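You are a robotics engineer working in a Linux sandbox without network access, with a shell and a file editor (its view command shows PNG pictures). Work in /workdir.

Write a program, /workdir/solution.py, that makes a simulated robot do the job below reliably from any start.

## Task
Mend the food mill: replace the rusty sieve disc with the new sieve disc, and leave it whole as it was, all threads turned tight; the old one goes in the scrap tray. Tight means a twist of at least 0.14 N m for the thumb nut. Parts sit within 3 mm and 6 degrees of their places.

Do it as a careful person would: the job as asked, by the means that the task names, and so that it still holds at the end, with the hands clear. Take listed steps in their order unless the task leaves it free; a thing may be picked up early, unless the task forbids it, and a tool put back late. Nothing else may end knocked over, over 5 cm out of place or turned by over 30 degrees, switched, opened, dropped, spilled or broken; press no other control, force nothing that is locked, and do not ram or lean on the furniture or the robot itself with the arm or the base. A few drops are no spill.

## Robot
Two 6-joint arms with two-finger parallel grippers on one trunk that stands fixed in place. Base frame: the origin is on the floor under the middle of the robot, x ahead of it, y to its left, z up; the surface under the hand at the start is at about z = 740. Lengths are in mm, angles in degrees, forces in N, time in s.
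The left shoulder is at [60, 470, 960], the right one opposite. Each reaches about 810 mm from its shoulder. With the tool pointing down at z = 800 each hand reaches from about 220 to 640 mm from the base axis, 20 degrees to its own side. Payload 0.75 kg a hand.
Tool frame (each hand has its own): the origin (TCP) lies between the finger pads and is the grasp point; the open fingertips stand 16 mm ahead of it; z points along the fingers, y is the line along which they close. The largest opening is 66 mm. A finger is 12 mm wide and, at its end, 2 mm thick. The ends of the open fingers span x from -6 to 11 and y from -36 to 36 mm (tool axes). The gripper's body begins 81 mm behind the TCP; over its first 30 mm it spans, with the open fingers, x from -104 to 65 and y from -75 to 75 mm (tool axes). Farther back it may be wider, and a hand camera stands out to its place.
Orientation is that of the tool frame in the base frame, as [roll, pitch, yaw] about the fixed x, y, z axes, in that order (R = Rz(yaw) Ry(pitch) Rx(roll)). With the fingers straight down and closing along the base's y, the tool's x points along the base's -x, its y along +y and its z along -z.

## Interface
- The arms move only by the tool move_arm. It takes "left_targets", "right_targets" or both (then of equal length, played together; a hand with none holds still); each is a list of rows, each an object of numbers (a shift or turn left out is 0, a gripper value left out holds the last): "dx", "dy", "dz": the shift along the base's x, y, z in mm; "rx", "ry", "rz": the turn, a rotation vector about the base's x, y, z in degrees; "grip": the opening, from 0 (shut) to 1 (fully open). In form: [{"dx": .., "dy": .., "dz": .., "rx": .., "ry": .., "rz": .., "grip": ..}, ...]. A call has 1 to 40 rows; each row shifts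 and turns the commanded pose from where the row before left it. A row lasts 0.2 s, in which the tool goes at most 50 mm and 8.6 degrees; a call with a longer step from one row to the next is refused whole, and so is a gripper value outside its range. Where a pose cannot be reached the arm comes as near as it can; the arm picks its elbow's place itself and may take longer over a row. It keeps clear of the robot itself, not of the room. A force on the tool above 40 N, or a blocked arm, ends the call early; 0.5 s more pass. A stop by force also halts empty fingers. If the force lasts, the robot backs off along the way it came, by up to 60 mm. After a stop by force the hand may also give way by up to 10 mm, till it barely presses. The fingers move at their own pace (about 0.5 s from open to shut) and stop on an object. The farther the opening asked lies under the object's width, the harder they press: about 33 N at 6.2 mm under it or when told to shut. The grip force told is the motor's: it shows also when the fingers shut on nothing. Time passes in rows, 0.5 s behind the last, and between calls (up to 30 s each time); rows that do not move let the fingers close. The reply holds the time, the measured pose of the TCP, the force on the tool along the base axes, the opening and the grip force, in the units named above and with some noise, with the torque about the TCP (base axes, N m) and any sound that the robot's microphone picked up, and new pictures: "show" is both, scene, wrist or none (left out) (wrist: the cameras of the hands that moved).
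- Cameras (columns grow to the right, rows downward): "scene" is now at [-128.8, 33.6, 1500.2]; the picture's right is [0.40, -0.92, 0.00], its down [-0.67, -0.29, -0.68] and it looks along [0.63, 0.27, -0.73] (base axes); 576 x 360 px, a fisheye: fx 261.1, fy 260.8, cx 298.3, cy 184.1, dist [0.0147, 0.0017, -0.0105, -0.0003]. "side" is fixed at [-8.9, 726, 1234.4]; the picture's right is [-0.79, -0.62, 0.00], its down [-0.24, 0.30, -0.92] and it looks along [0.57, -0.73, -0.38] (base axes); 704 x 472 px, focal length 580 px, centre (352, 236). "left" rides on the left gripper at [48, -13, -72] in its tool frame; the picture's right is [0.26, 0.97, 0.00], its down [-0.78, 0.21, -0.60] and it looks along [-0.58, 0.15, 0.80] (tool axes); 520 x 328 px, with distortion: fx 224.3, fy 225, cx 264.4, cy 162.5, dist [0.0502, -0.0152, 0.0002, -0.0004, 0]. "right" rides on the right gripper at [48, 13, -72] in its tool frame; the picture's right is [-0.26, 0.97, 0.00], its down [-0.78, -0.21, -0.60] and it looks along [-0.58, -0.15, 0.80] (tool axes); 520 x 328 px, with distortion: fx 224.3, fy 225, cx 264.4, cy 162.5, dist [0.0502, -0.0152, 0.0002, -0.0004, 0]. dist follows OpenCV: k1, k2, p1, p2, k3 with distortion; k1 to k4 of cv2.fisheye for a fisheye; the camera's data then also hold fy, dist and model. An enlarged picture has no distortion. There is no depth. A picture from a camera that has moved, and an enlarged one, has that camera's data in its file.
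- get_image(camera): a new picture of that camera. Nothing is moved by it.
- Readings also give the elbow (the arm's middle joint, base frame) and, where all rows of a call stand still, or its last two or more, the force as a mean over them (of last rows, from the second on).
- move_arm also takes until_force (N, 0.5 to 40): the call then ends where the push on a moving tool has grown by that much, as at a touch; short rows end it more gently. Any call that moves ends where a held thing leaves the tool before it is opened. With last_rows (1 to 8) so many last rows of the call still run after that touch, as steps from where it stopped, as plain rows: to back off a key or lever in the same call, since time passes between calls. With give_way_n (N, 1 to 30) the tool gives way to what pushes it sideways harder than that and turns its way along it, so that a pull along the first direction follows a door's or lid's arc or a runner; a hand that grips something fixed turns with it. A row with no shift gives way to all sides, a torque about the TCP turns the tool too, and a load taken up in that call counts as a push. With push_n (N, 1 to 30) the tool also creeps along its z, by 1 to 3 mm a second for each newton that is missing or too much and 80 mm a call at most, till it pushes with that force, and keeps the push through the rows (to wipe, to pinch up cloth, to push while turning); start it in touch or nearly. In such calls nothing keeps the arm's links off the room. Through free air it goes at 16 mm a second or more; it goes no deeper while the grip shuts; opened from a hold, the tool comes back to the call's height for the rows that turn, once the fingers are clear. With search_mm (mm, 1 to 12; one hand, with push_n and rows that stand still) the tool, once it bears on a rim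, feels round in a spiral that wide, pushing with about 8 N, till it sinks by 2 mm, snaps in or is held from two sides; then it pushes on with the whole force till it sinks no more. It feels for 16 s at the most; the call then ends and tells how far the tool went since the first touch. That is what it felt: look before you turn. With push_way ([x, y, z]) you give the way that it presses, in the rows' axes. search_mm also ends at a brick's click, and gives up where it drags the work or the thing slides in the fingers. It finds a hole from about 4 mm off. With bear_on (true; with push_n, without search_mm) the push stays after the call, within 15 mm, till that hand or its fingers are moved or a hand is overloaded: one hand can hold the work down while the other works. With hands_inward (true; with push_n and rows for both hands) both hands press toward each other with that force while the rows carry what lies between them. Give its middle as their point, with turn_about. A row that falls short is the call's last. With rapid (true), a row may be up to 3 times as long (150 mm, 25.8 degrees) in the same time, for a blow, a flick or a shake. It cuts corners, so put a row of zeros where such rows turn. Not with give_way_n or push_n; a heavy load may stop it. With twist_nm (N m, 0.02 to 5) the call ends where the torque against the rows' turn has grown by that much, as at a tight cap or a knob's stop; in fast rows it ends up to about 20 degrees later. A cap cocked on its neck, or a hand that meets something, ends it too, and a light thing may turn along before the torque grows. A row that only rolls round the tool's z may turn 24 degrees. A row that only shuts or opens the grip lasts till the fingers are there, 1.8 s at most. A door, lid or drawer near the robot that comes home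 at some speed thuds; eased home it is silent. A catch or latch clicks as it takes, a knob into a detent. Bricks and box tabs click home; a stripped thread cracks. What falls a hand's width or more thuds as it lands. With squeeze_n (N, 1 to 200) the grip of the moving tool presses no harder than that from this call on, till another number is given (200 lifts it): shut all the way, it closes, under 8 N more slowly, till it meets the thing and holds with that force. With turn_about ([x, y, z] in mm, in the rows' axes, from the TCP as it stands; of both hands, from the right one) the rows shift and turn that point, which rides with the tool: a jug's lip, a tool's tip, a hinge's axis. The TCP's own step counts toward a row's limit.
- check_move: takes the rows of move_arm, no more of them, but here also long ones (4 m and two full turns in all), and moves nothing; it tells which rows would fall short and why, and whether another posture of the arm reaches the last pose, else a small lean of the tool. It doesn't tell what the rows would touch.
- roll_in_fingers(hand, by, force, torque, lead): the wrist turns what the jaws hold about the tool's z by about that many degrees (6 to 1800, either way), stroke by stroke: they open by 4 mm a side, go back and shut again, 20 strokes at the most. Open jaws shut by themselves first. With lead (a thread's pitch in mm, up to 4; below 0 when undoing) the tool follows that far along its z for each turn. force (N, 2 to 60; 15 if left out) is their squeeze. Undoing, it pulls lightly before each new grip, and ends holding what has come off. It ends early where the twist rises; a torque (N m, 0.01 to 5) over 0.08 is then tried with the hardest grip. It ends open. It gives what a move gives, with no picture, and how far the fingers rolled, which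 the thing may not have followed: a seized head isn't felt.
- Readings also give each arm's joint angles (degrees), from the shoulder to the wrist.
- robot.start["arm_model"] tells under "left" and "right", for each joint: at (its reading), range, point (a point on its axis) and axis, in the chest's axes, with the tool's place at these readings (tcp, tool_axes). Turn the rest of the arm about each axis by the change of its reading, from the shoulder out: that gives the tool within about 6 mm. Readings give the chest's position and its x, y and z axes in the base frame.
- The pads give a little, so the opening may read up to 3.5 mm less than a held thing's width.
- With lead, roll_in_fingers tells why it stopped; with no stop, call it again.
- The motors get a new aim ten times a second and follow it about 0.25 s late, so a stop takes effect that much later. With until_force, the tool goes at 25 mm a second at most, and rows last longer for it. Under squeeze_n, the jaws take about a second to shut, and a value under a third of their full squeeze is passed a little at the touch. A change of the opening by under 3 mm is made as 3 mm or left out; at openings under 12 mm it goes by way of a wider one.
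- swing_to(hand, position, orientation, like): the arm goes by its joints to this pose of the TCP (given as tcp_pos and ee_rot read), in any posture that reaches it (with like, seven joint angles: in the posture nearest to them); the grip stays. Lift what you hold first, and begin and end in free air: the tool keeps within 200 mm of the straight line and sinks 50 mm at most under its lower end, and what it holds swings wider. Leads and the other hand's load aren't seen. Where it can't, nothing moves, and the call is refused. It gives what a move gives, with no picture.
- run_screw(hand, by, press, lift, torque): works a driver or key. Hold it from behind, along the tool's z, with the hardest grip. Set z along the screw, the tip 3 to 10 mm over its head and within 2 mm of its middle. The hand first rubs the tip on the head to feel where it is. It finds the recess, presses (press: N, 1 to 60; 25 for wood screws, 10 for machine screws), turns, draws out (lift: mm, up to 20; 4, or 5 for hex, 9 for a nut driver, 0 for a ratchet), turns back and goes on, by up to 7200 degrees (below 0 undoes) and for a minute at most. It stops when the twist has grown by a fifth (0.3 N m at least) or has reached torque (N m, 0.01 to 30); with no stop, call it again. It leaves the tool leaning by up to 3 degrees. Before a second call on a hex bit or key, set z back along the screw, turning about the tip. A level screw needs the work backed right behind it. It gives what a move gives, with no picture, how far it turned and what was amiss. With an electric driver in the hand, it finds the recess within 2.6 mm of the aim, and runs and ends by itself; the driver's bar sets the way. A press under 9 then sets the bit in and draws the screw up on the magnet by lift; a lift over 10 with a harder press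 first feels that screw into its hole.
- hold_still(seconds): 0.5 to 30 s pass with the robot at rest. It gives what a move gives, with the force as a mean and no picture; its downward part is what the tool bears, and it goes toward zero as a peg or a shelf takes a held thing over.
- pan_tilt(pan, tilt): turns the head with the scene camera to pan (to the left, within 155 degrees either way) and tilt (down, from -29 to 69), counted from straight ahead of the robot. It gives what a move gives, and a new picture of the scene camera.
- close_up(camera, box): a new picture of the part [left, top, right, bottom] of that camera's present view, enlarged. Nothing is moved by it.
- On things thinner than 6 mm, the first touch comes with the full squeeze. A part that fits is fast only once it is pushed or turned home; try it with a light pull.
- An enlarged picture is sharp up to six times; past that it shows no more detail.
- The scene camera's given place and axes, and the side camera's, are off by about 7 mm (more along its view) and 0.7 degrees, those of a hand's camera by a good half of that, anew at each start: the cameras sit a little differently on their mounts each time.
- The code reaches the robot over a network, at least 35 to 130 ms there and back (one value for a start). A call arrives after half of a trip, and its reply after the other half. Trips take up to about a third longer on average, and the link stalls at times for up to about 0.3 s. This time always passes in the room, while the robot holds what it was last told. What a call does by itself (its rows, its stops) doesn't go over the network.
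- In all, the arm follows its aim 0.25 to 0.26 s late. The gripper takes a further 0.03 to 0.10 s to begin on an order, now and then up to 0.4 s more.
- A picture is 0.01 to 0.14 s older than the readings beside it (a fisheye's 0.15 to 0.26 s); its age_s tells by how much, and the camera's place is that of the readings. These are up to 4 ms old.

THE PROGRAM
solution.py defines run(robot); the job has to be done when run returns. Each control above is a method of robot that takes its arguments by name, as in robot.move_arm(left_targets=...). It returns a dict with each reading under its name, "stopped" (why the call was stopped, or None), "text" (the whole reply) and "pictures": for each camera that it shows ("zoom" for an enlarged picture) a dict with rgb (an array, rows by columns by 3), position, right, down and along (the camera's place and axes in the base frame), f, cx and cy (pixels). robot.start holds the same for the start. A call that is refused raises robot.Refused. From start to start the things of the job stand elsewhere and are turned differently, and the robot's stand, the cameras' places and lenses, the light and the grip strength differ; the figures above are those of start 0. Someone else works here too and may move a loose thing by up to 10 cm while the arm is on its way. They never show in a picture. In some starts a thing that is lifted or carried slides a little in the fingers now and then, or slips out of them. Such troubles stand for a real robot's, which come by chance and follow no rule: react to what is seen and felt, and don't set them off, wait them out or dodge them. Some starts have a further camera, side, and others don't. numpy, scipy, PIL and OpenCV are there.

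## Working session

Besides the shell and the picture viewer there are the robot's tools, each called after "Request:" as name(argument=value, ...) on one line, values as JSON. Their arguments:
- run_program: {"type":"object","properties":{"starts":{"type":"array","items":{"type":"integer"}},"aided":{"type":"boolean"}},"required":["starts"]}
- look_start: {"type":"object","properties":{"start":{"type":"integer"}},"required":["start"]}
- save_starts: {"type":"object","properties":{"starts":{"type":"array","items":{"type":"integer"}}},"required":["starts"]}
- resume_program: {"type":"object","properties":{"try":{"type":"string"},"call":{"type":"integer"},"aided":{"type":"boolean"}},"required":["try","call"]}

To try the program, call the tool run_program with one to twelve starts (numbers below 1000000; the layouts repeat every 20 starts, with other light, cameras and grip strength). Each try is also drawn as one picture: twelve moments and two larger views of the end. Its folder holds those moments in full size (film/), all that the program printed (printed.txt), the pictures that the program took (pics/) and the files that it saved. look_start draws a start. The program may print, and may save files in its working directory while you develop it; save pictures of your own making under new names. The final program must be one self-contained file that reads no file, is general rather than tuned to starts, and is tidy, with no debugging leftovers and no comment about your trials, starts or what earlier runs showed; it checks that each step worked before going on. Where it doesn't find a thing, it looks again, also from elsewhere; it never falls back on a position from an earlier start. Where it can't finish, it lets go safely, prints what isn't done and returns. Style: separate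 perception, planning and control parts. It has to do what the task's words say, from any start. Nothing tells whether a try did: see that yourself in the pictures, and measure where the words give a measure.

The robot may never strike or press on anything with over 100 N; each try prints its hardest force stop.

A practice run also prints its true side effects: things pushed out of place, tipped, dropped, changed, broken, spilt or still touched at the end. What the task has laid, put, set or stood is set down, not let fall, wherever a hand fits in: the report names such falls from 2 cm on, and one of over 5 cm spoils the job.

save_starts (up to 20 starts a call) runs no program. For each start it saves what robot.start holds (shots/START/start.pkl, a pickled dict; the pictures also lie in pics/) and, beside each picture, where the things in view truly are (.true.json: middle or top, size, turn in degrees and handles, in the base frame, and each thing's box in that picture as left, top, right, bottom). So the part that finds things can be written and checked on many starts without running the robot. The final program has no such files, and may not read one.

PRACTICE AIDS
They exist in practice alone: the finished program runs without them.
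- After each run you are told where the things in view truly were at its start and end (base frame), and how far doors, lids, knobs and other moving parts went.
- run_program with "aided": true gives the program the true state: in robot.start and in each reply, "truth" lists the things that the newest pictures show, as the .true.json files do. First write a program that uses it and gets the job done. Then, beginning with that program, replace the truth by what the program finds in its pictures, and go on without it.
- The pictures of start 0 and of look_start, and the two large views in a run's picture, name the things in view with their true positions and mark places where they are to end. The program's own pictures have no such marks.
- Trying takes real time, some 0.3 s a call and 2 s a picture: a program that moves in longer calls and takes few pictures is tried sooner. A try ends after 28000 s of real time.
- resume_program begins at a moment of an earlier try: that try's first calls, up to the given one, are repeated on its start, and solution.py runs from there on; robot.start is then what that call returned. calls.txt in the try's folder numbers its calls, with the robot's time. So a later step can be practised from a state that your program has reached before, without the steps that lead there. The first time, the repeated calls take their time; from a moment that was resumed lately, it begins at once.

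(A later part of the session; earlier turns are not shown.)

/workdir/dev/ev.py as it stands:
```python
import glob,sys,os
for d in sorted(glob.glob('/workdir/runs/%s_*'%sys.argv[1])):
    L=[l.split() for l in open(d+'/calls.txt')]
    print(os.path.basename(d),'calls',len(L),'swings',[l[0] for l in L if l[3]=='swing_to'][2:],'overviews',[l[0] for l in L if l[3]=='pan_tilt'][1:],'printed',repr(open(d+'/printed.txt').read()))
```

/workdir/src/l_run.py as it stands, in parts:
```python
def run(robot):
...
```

Request:
run_program(starts=[124,125,126,127,128,129,130,131])

```text
start 124: the program ran to its end; ended at 1464 s after 813 calls; force stops 0; side effects: none; picture: runs/070_start124/film.png
truly, at the start (base frame, mm): food mill bowl middle [365.0, 0.0, 821.0], turned -65.0 degrees; sieve disc middle [475.0, -279.0, 753.0], turned -96.0 degrees; mill paddle middle [386.0, -54.0, 821.0], turned -65.0 degrees; mill bridge middle [381.0, -43.0, 843.0], turned -65.0 degrees; mill crank middle [374.0, -71.0, 883.0], turned -105.0 degrees; thumb nut middle [381.0, -43.0, 894.0], turned -65.0 degrees; rusty sieve disc middle [381.0, -43.0, 786.0], turned -65.0 degrees; scrap tray top [425.0, 295.0, 744.0], turned -90.0 degrees; scrap tray middle [425.0, 295.0, 752.0], turned -90.0 degrees; leaflet middle [645.0, 78.0, 873.0], turned -91.0 degrees
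truly, at the end (base frame, mm): food mill bowl middle [366.0, -3.0, 821.0], turned -67.0 degrees; sieve disc middle [381.0, -47.0, 786.0], turned 172.0 degrees; mill paddle middle [386.0, -58.0, 821.0], turned -67.0 degrees; mill bridge middle [381.0, -49.0, 843.0], turned -66.0 degrees; mill crank middle [374.0, -75.0, 883.0], turned -105.0 degrees; thumb nut middle [381.0, -47.0, 894.0], turned 62.0 degrees; rusty sieve disc middle [425.0, 294.0, 757.0], turned 67.0 degrees; scrap tray top [425.0, 295.0, 744.0], turned -90.0 degrees; scrap tray middle [425.0, 295.0, 752.0], turned -90.0 degrees

start 125: the program ran to its end; ended at 1479 s after 804 calls; force stops 0; side effects: none; picture: runs/070_start125/film.png
truly, at the start (base frame, mm): food mill bowl middle [439.0, -57.0, 821.0], turned -83.0 degrees; sieve disc middle [463.0, -291.0, 753.0], turned 3.0 degrees; mill paddle middle [442.0, -115.0, 821.0], turned -83.0 degrees; mill bridge middle [440.0, -104.0, 843.0], turned -83.0 degrees; mill crank middle [425.0, -128.0, 883.0], turned -123.0 degrees; thumb nut middle [440.0, -104.0, 894.0], turned -83.0 degrees; rusty sieve disc middle [440.0, -104.0, 786.0], turned -83.0 degrees; scrap tray top [575.0, 245.0, 744.0], turned -90.0 degrees; scrap tray middle [575.0, 245.0, 752.0], turned -90.0 degrees
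truly, at the end (base frame, mm): food mill bowl middle [436.0, -65.0, 821.0], turned -87.0 degrees; sieve disc middle [435.0, -111.0, 786.0], turned -104.0 degrees; mill paddle middle [435.0, -123.0, 821.0], turned -88.0 degrees; mill bridge middle [435.0, -111.0, 843.0], turned -87.0 degrees; mill crank middle [417.0, -134.0, 883.0], turned -128.0 degrees; thumb nut middle [434.0, -111.0, 894.0], turned 12.0 degrees; rusty sieve disc middle [578.0, 243.0, 757.0], turned 17.0 degrees; scrap tray top [575.0, 245.0, 744.0], turned -90.0 degrees; scrap tray middle [575.0, 245.0, 752.0], turned -90.0 degrees

start 126: the program ran to its end; ended at 1564 s after 849 calls; force stops 0; side effects: none; picture: runs/070_start126/film.png
truly, at the start (base frame, mm): food mill bowl middle [354.0, -102.0, 821.0], turned -61.0 degrees; sieve disc middle [320.0, -451.0, 753.0], turned -137.0 degrees; mill paddle middle [379.0, -155.0, 821.0], turned -61.0 degrees; mill bridge middle [373.0, -144.0, 843.0], turned -61.0 degrees; mill crank middle [368.0, -172.0, 883.0], turned -101.0 degrees; thumb nut middle [373.0, -144.0, 894.0], turned -61.0 degrees; rusty sieve disc middle [373.0, -144.0, 786.0], turned -61.0 degrees; scrap tray top [425.0, 195.0, 744.0], turned -90.0 degrees; scrap tray middle [425.0, 195.0, 752.0], turned -90.0 degrees; leaflet middle [683.0, -46.0, 873.0], turned -81.0 degrees
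truly, at the end (base frame, mm): food mill bowl middle [354.0, -105.0, 821.0], turned -64.0 degrees; sieve disc middle [371.0, -148.0, 786.0], turned 80.0 degrees; mill paddle middle [376.0, -159.0, 821.0], turned -67.0 degrees; mill bridge middle [371.0, -149.0, 843.0], turned -64.0 degrees; mill crank middle [363.0, -176.0, 883.0], turned -104.0 degrees; thumb nut middle [371.0, -148.0, 894.0], turned 32.0 degrees; rusty sieve disc middle [426.0, 195.0, 757.0], turned 128.0 degrees; scrap tray top [425.0, 195.0, 744.0], turned -90.0 degrees; scrap tray middle [425.0, 195.0, 752.0], turned -90.0 degrees

start 127: the program ran to its end; ended at 1466 s after 831 calls; force stops 0; side effects: none; picture: runs/070_start127/film.png
truly, at the start (base frame, mm): food mill bowl middle [381.0, -92.0, 821.0], turned -103.0 degrees; sieve disc middle [393.0, -417.0, 753.0], turned -165.0 degrees; mill paddle middle [365.0, -148.0, 821.0], turned -103.0 degrees; mill bridge middle [367.0, -136.0, 843.0], turned -103.0 degrees; mill crank middle [345.0, -154.0, 883.0], turned -142.0 degrees; thumb nut middle [367.0, -136.0, 894.0], turned -103.0 degrees; rusty sieve disc middle [367.0, -136.0, 786.0], turned -103.0 degrees; scrap tray top [425.0, 195.0, 744.0], turned -90.0 degrees; scrap tray middle [425.0, 195.0, 752.0], turned -90.0 degrees
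truly, at the end (base frame, mm): food mill bowl middle [381.0, -93.0, 821.0], turned -104.0 degrees; sieve disc middle [366.0, -137.0, 786.0], turned -157.0 degrees; mill paddle middle [363.0, -150.0, 821.0], turned -102.0 degrees; mill bridge middle [366.0, -139.0, 843.0], turned -104.0 degrees; mill crank middle [343.0, -155.0, 883.0], turned -142.0 degrees; thumb nut middle [366.0, -138.0, 894.0], turned 82.0 degrees; rusty sieve disc middle [427.0, 193.0, 757.0], turned 71.0 degrees; scrap tray top [425.0, 195.0, 744.0], turned -90.0 degrees; scrap tray middle [425.0, 195.0, 752.0], turned -90.0 degrees

start 128: the program ran to its end; ended at 1577 s after 880 calls; force stops 0; side effects: none; picture: runs/070_start128/film.png
truly, at the start (base frame, mm): food mill bowl middle [366.0, -112.0, 821.0], turned -82.0 degrees; sieve disc middle [295.0, -369.0, 753.0], turned -27.0 degrees; mill paddle middle [370.0, -170.0, 821.0], turned -82.0 degrees; mill bridge middle [368.0, -159.0, 843.0], turned -82.0 degrees; mill crank middle [353.0, -183.0, 883.0], turned -122.0 degrees; thumb nut middle [368.0, -159.0, 894.0], turned -82.0 degrees; rusty sieve disc middle [368.0, -159.0, 786.0], turned -82.0 degrees; scrap tray top [475.0, 195.0, 744.0], turned -90.0 degrees; scrap tray middle [475.0, 195.0, 752.0], turned -90.0 degrees
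truly, at the end (base frame, mm): food mill bowl middle [368.0, -111.0, 821.0], turned -82.0 degrees; sieve disc middle [371.0, -158.0, 786.0], turned 167.0 degrees; mill paddle middle [372.0, -169.0, 821.0], turned -82.0 degrees; mill bridge middle [370.0, -157.0, 843.0], turned -82.0 degrees; mill crank middle [355.0, -182.0, 883.0], turned -122.0 degrees; thumb nut middle [370.0, -158.0, 894.0], turned 121.0 degrees; rusty sieve disc middle [476.0, 193.0, 757.0], turned -146.0 degrees; scrap tray top [475.0, 195.0, 744.0], turned -90.0 degrees; scrap tray middle [475.0, 195.0, 752.0], turned -90.0 degrees

start 129: the program ran to its end; ended at 1598 s after 871 calls; force stops 0; side effects: none; picture: runs/070_start129/film.png
truly, at the start (base frame, mm): food mill bowl middle [413.0, 56.0, 821.0], turned -91.0 degrees; sieve disc middle [423.0, -216.0, 753.0], turned 178.0 degrees; mill paddle middle [408.0, -2.0, 821.0], turned -91.0 degrees; mill bridge middle [408.0, 9.0, 843.0], turned -91.0 degrees; mill crank middle [390.0, -12.0, 883.0], turned -131.0 degrees; thumb nut middle [408.0, 9.0, 894.0], turned -91.0 degrees; rusty sieve disc middle [408.0, 9.0, 786.0], turned -91.0 degrees; scrap tray top [425.0, 295.0, 744.0], turned -90.0 degrees; scrap tray middle [425.0, 295.0, 752.0], turned -90.0 degrees; leaflet middle [664.0, 68.0, 873.0], turned -85.0 degrees
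truly, at the end (base frame, mm): food mill bowl middle [398.0, 42.0, 821.0], turned -98.0 degrees; sieve disc middle [388.0, -2.0, 786.0], turned -111.0 degrees; mill paddle middle [387.0, -14.0, 821.0], turned -97.0 degrees; mill bridge middle [388.0, -3.0, 843.0], turned -98.0 degrees; mill crank middle [368.0, -23.0, 883.0], turned -137.0 degrees; thumb nut middle [388.0, -3.0, 894.0], turned 155.0 degrees; rusty sieve disc middle [425.0, 295.0, 757.0], turned 142.0 degrees; scrap tray top [425.0, 295.0, 744.0], turned -90.0 degrees; scrap tray middle [425.0, 295.0, 752.0], turned -90.0 degrees

start 130: the program ran to its end; ended at 1508 s after 823 calls; force stops 0; side effects: none; picture: runs/070_start130/film.png
truly, at the start (base frame, mm): food mill bowl middle [419.0, -95.0, 821.0], turned -130.0 degrees; sieve disc middle [506.0, -428.0, 753.0], turned -37.0 degrees; mill paddle middle [379.0, -137.0, 821.0], turned -130.0 degrees; mill bridge middle [386.0, -128.0, 843.0], turned -130.0 degrees; mill crank middle [358.0, -133.0, 883.0], turned -169.0 degrees; thumb nut middle [386.0, -128.0, 894.0], turned -130.0 degrees; rusty sieve disc middle [386.0, -128.0, 786.0], turned -130.0 degrees; scrap tray top [525.0, 195.0, 744.0], turned -90.0 degrees; scrap tray middle [525.0, 195.0, 752.0], turned -90.0 degrees
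truly, at the end (base frame, mm): food mill bowl middle [417.0, -96.0, 821.0], turned -131.0 degrees; sieve disc middle [384.0, -128.0, 786.0], turned -25.0 degrees; mill paddle middle [377.0, -137.0, 821.0], turned -130.0 degrees; mill bridge middle [384.0, -128.0, 843.0], turned -131.0 degrees; mill crank middle [356.0, -135.0, 883.0], turned -168.0 degrees; thumb nut middle [384.0, -129.0, 894.0], turned 4.0 degrees; rusty sieve disc middle [528.0, 194.0, 757.0], turned 172.0 degrees; scrap tray top [525.0, 195.0, 744.0], turned -90.0 degrees; scrap tray middle [525.0, 195.0, 752.0], turned -90.0 degrees

start 131: the program ran to its end; ended at 1409 s after 771 calls; force stops 0; side effects: none; picture: runs/070_start131/film.png
truly, at the start (base frame, mm): food mill bowl middle [352.0, -77.0, 821.0], turned -41.0 degrees; sieve disc middle [502.0, -418.0, 753.0], turned 37.0 degrees; mill paddle middle [394.0, -118.0, 821.0], turned -41.0 degrees; mill bridge middle [385.0, -110.0, 843.0], turned -41.0 degrees; mill crank middle [389.0, -138.0, 883.0], turned -81.0 degrees; thumb nut middle [385.0, -110.0, 894.0], turned -41.0 degrees; rusty sieve disc middle [385.0, -110.0, 786.0], turned -41.0 degrees; scrap tray top [525.0, 195.0, 744.0], turned -90.0 degrees; scrap tray middle [525.0, 195.0, 752.0], turned -90.0 degrees; leaflet middle [751.0, -273.0, 873.0], turned -92.0 degrees
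truly, at the end (base frame, mm): food mill bowl middle [355.0, -77.0, 821.0], turned -42.0 degrees; sieve disc middle [387.0, -111.0, 786.0], turned 96.0 degrees; mill paddle middle [395.0, -119.0, 821.0], turned -43.0 degrees; mill bridge middle [387.0, -112.0, 843.0], turned -42.0 degrees; mill crank middle [391.0, -140.0, 883.0], turned -82.0 degrees; thumb nut middle [386.0, -112.0, 894.0], turned 91.0 degrees; rusty sieve disc middle [527.0, 194.0, 757.0], turned 34.0 degrees; scrap tray top [525.0, 195.0, 744.0], turned -90.0 degrees; scrap tray middle [525.0, 195.0, 752.0], turned -90.0 degrees
```

```bash
cd /workdir; python dev/ev.py 070
```

```text
070_start124 calls 813 swings ['454'] overviews ['458'] printed ''
070_start125 calls 804 swings ['492'] overviews ['495'] printed ''
070_start126 calls 849 swings [] overviews [] printed ''
070_start127 calls 831 swings [] overviews [] printed ''
070_start128 calls 880 swings ['725'] overviews [] printed ''
070_start129 calls 871 swings [] overviews [] printed ''
070_start130 calls 823 swings [] overviews [] printed ''
070_start131 calls 771 swings [] overviews [] printed ''
```

```bash
cd /workdir; python - <<'E'
import cv2,numpy as np,glob,os
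rows=[]
for run,in [('069_start116',),('069_start119',),('070_start124',),('070_start125',)]:
    fs=sorted(glob.glob('runs/%s/pics/*.png'%run),key=lambda f:int(os.path.basename(f).split('_')[0]))
    sc=[i for i,f in enumerate(fs) if 'scene' in f]
    print(run,[os.path.basename(fs[i]) for i in sc])
    i=sc[-1]; ims=[]
    for f in [fs[i-2],fs[i-1],fs[i+1],fs[i+4]]:
        im=cv2.resize(cv2.imread(f),(420,265)); cv2.putText(im,run[-3:]+' '+os.path.basename(f),(5,20),0,0.6,(0,255,0),2); ims.append(im)
    rows.append(np.hstack(ims))
cv2.imwrite('/tmp/m.png',np.vstack(rows))
L=[l.split() for l in open('runs/070_start128/calls.txt')]
print(' '.join('%s:%.1f%s'%(L[i][0],float(L[i][1])-float(L[i-1][1]),'' if L[i][3]=='move_arm' else L[i][3][:2]) for i in range(660,880)))
E
```

```text
069_start116 ['000_scene.png', '003_scene.png', '352_scene.png']
069_start119 ['000_scene.png', '003_scene.png', '550_scene.png']
070_start124 ['000_scene.png', '003_scene.png', '505_scene.png']
070_start125 ['000_scene.png', '003_scene.png', '544_scene.png']
661:0.1cl 662:0.0cl 663:1.8 664:1.6 665:1.5 666:0.8 667:0.0cl 668:0.1cl 669:1.8 670:1.5 671:1.6 672:1.8 673:1.5 674:1.6 675:1.5 676:1.8 677:1.6 678:1.5 679:1.6 680:0.7 681:0.8 682:2.4 683:0.0cl 684:7.9 685:0.0cl 686:0.9 687:2.2 688:1.6 689:1.7 690:1.5 691:1.6 692:1.9 693:1.6 694:0.0cl 695:1.1 696:1.1 697:1.2 698:3.0 699:2.9 700:0.8 701:1.0 702:4.3 703:0.1cl 704:1.6 705:1.6 706:1.6 707:1.5 708:1.1 709:3.0 710:3.4 711:0.7 712:1.2 713:4.5 714:0.0cl 715:1.7 716:1.6 717:1.4 718:1.2 719:3.0 720:2.7 721:0.7 722:1.0 723:3.8 724:0.0cl 725:0.9sw 726:1.5 727:1.6 728:1.6 729:1.5 730:1.6 731:1.5 732:1.5 733:1.2 734:1.5 735:1.6 736:2.1 737:2.2 738:2.2 739:2.1 740:2.2 741:2.1 742:2.2 743:2.2 744:2.1 745:2.2 746:2.2 747:2.1 748:2.2 749:1.5 750:1.6 751:2.2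 752:2.1 753:2.2 754:2.2 755:2.1 756:2.2 757:2.1 758:0.8 759:1.0 760:3.9 761:0.1cl 762:1.6 763:1.6 764:1.5 765:1.0 766:1.1 767:3.0 768:3.0 769:0.7 770:1.0 771:4.3 772:0.1cl 773:1.6 774:1.0 775:1.1 776:4.6 777:4.6 778:0.7 779:1.0 780:4.3 781:0.1cl 782:1.6 783:1.6 784:1.6 785:0.9 786:1.2 787:1.5 788:1.6 789:2.2 790:2.1 791:2.2 792:2.1 793:2.2 794:2.2 795:2.1 796:2.2 797:2.1 798:2.2 799:2.2 800:2.1 801:2.2 802:2.2 803:2.1 804:2.2 805:2.2 806:2.1 807:2.2 808:2.1 809:2.2 810:2.1 811:2.2 812:2.2 813:2.1 814:0.8 815:0.9 816:4.4 817:0.0cl 818:1.7 819:1.6 820:1.5 821:1.6 822:1.5 823:1.5 824:1.2 825:1.5 826:1.6 827:2.1 828:2.2 829:2.2 830:2.1 831:2.2 832:2.2 833:2.1 834:2.2 835:2.1 836:1.6 837:1.6 838:1.5 839:1.6 840:1.5 841:0.8 842:1.0 843:0.0cl 844:2.3 845:2.7 846:0.1cl 847:5.0 848:4.2 849:0.1cl 850:8.4 851:1.0 852:2.5 853:3.4 854:0.9 855:2.2 856:5.8 857:0.0cl 858:4.4 859:0.1cl 860:8.6 861:0.0cl 862:0.9 863:1.9 864:2.0 865:0.1cl 866:1.5 867:1.2 868:1.5 869:1.6 870:1.6 871:1.5 872:0.8 873:0.9 874:0.1cl 875:2.2 876:4.9 877:0.1cl 878:4.2 879:0.0cl 880:7.8
```

View /tmp/m.png

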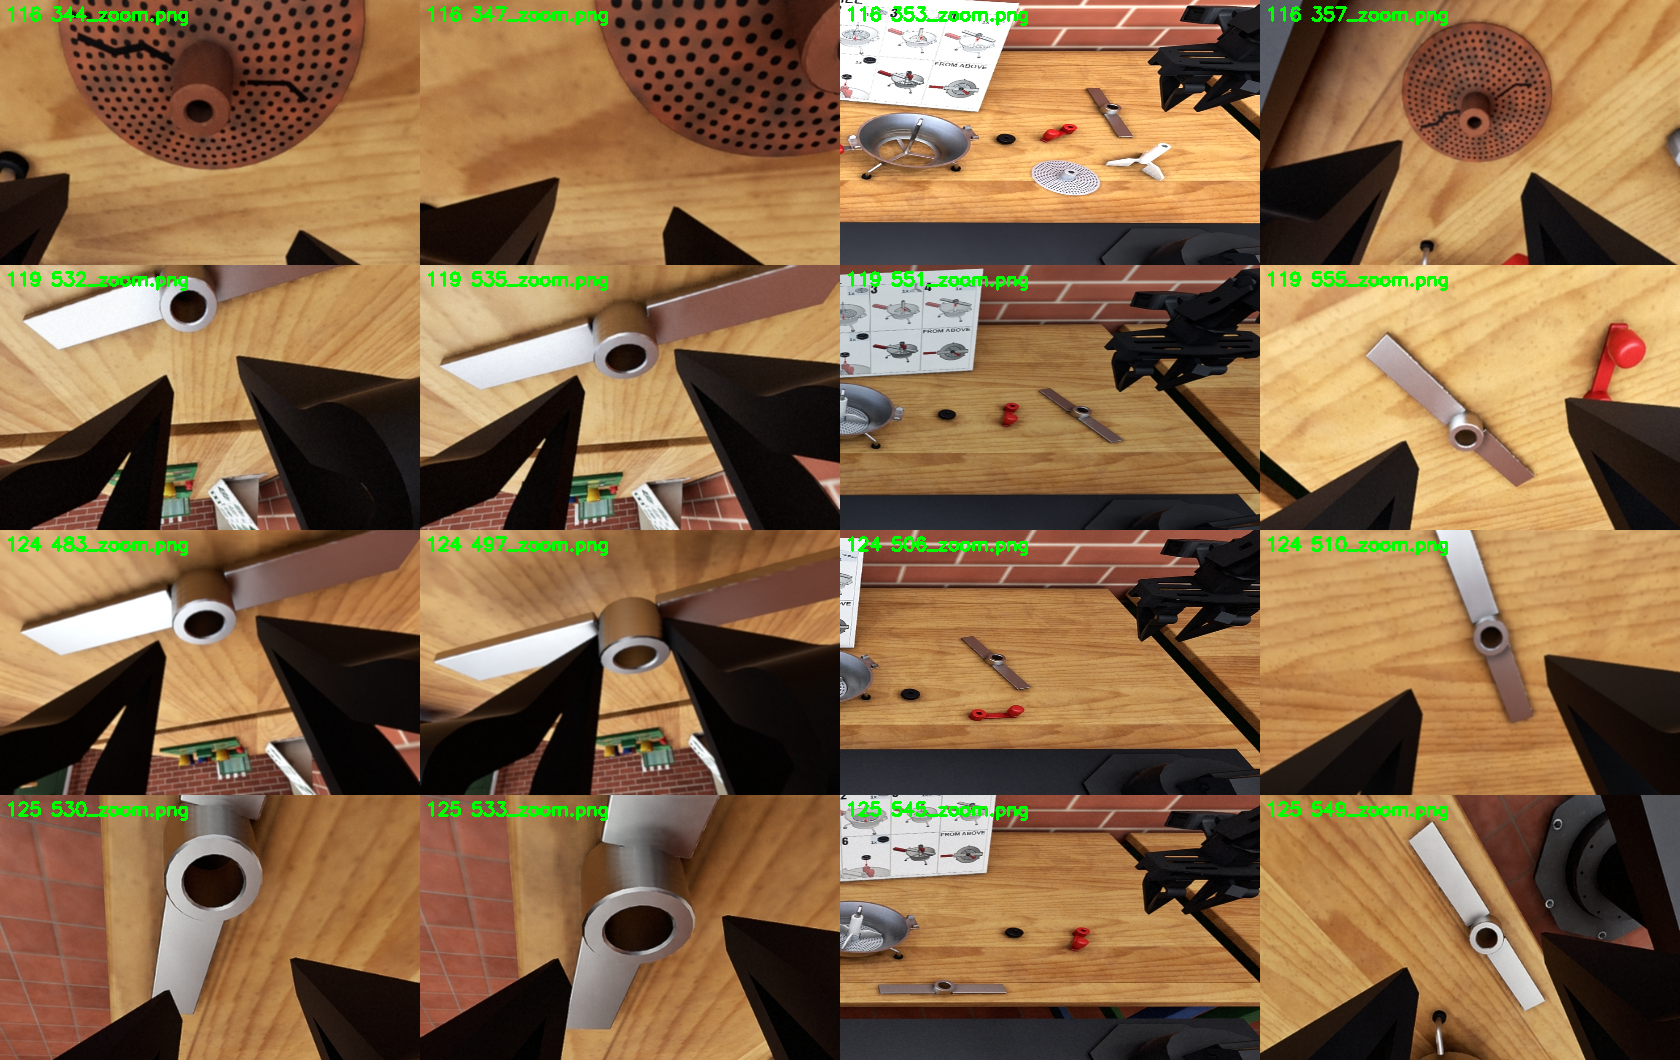

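```bash
cd /workdir && cmp solution.py dev/final_069.py && echo same && python3 -m py_compile solution.py && wc -l solution.py && grep -nE "open\(|pickle|truth|imwrite|np\.load|np\.save" solution.py | head
```

```text
same
2610 solution.py
```

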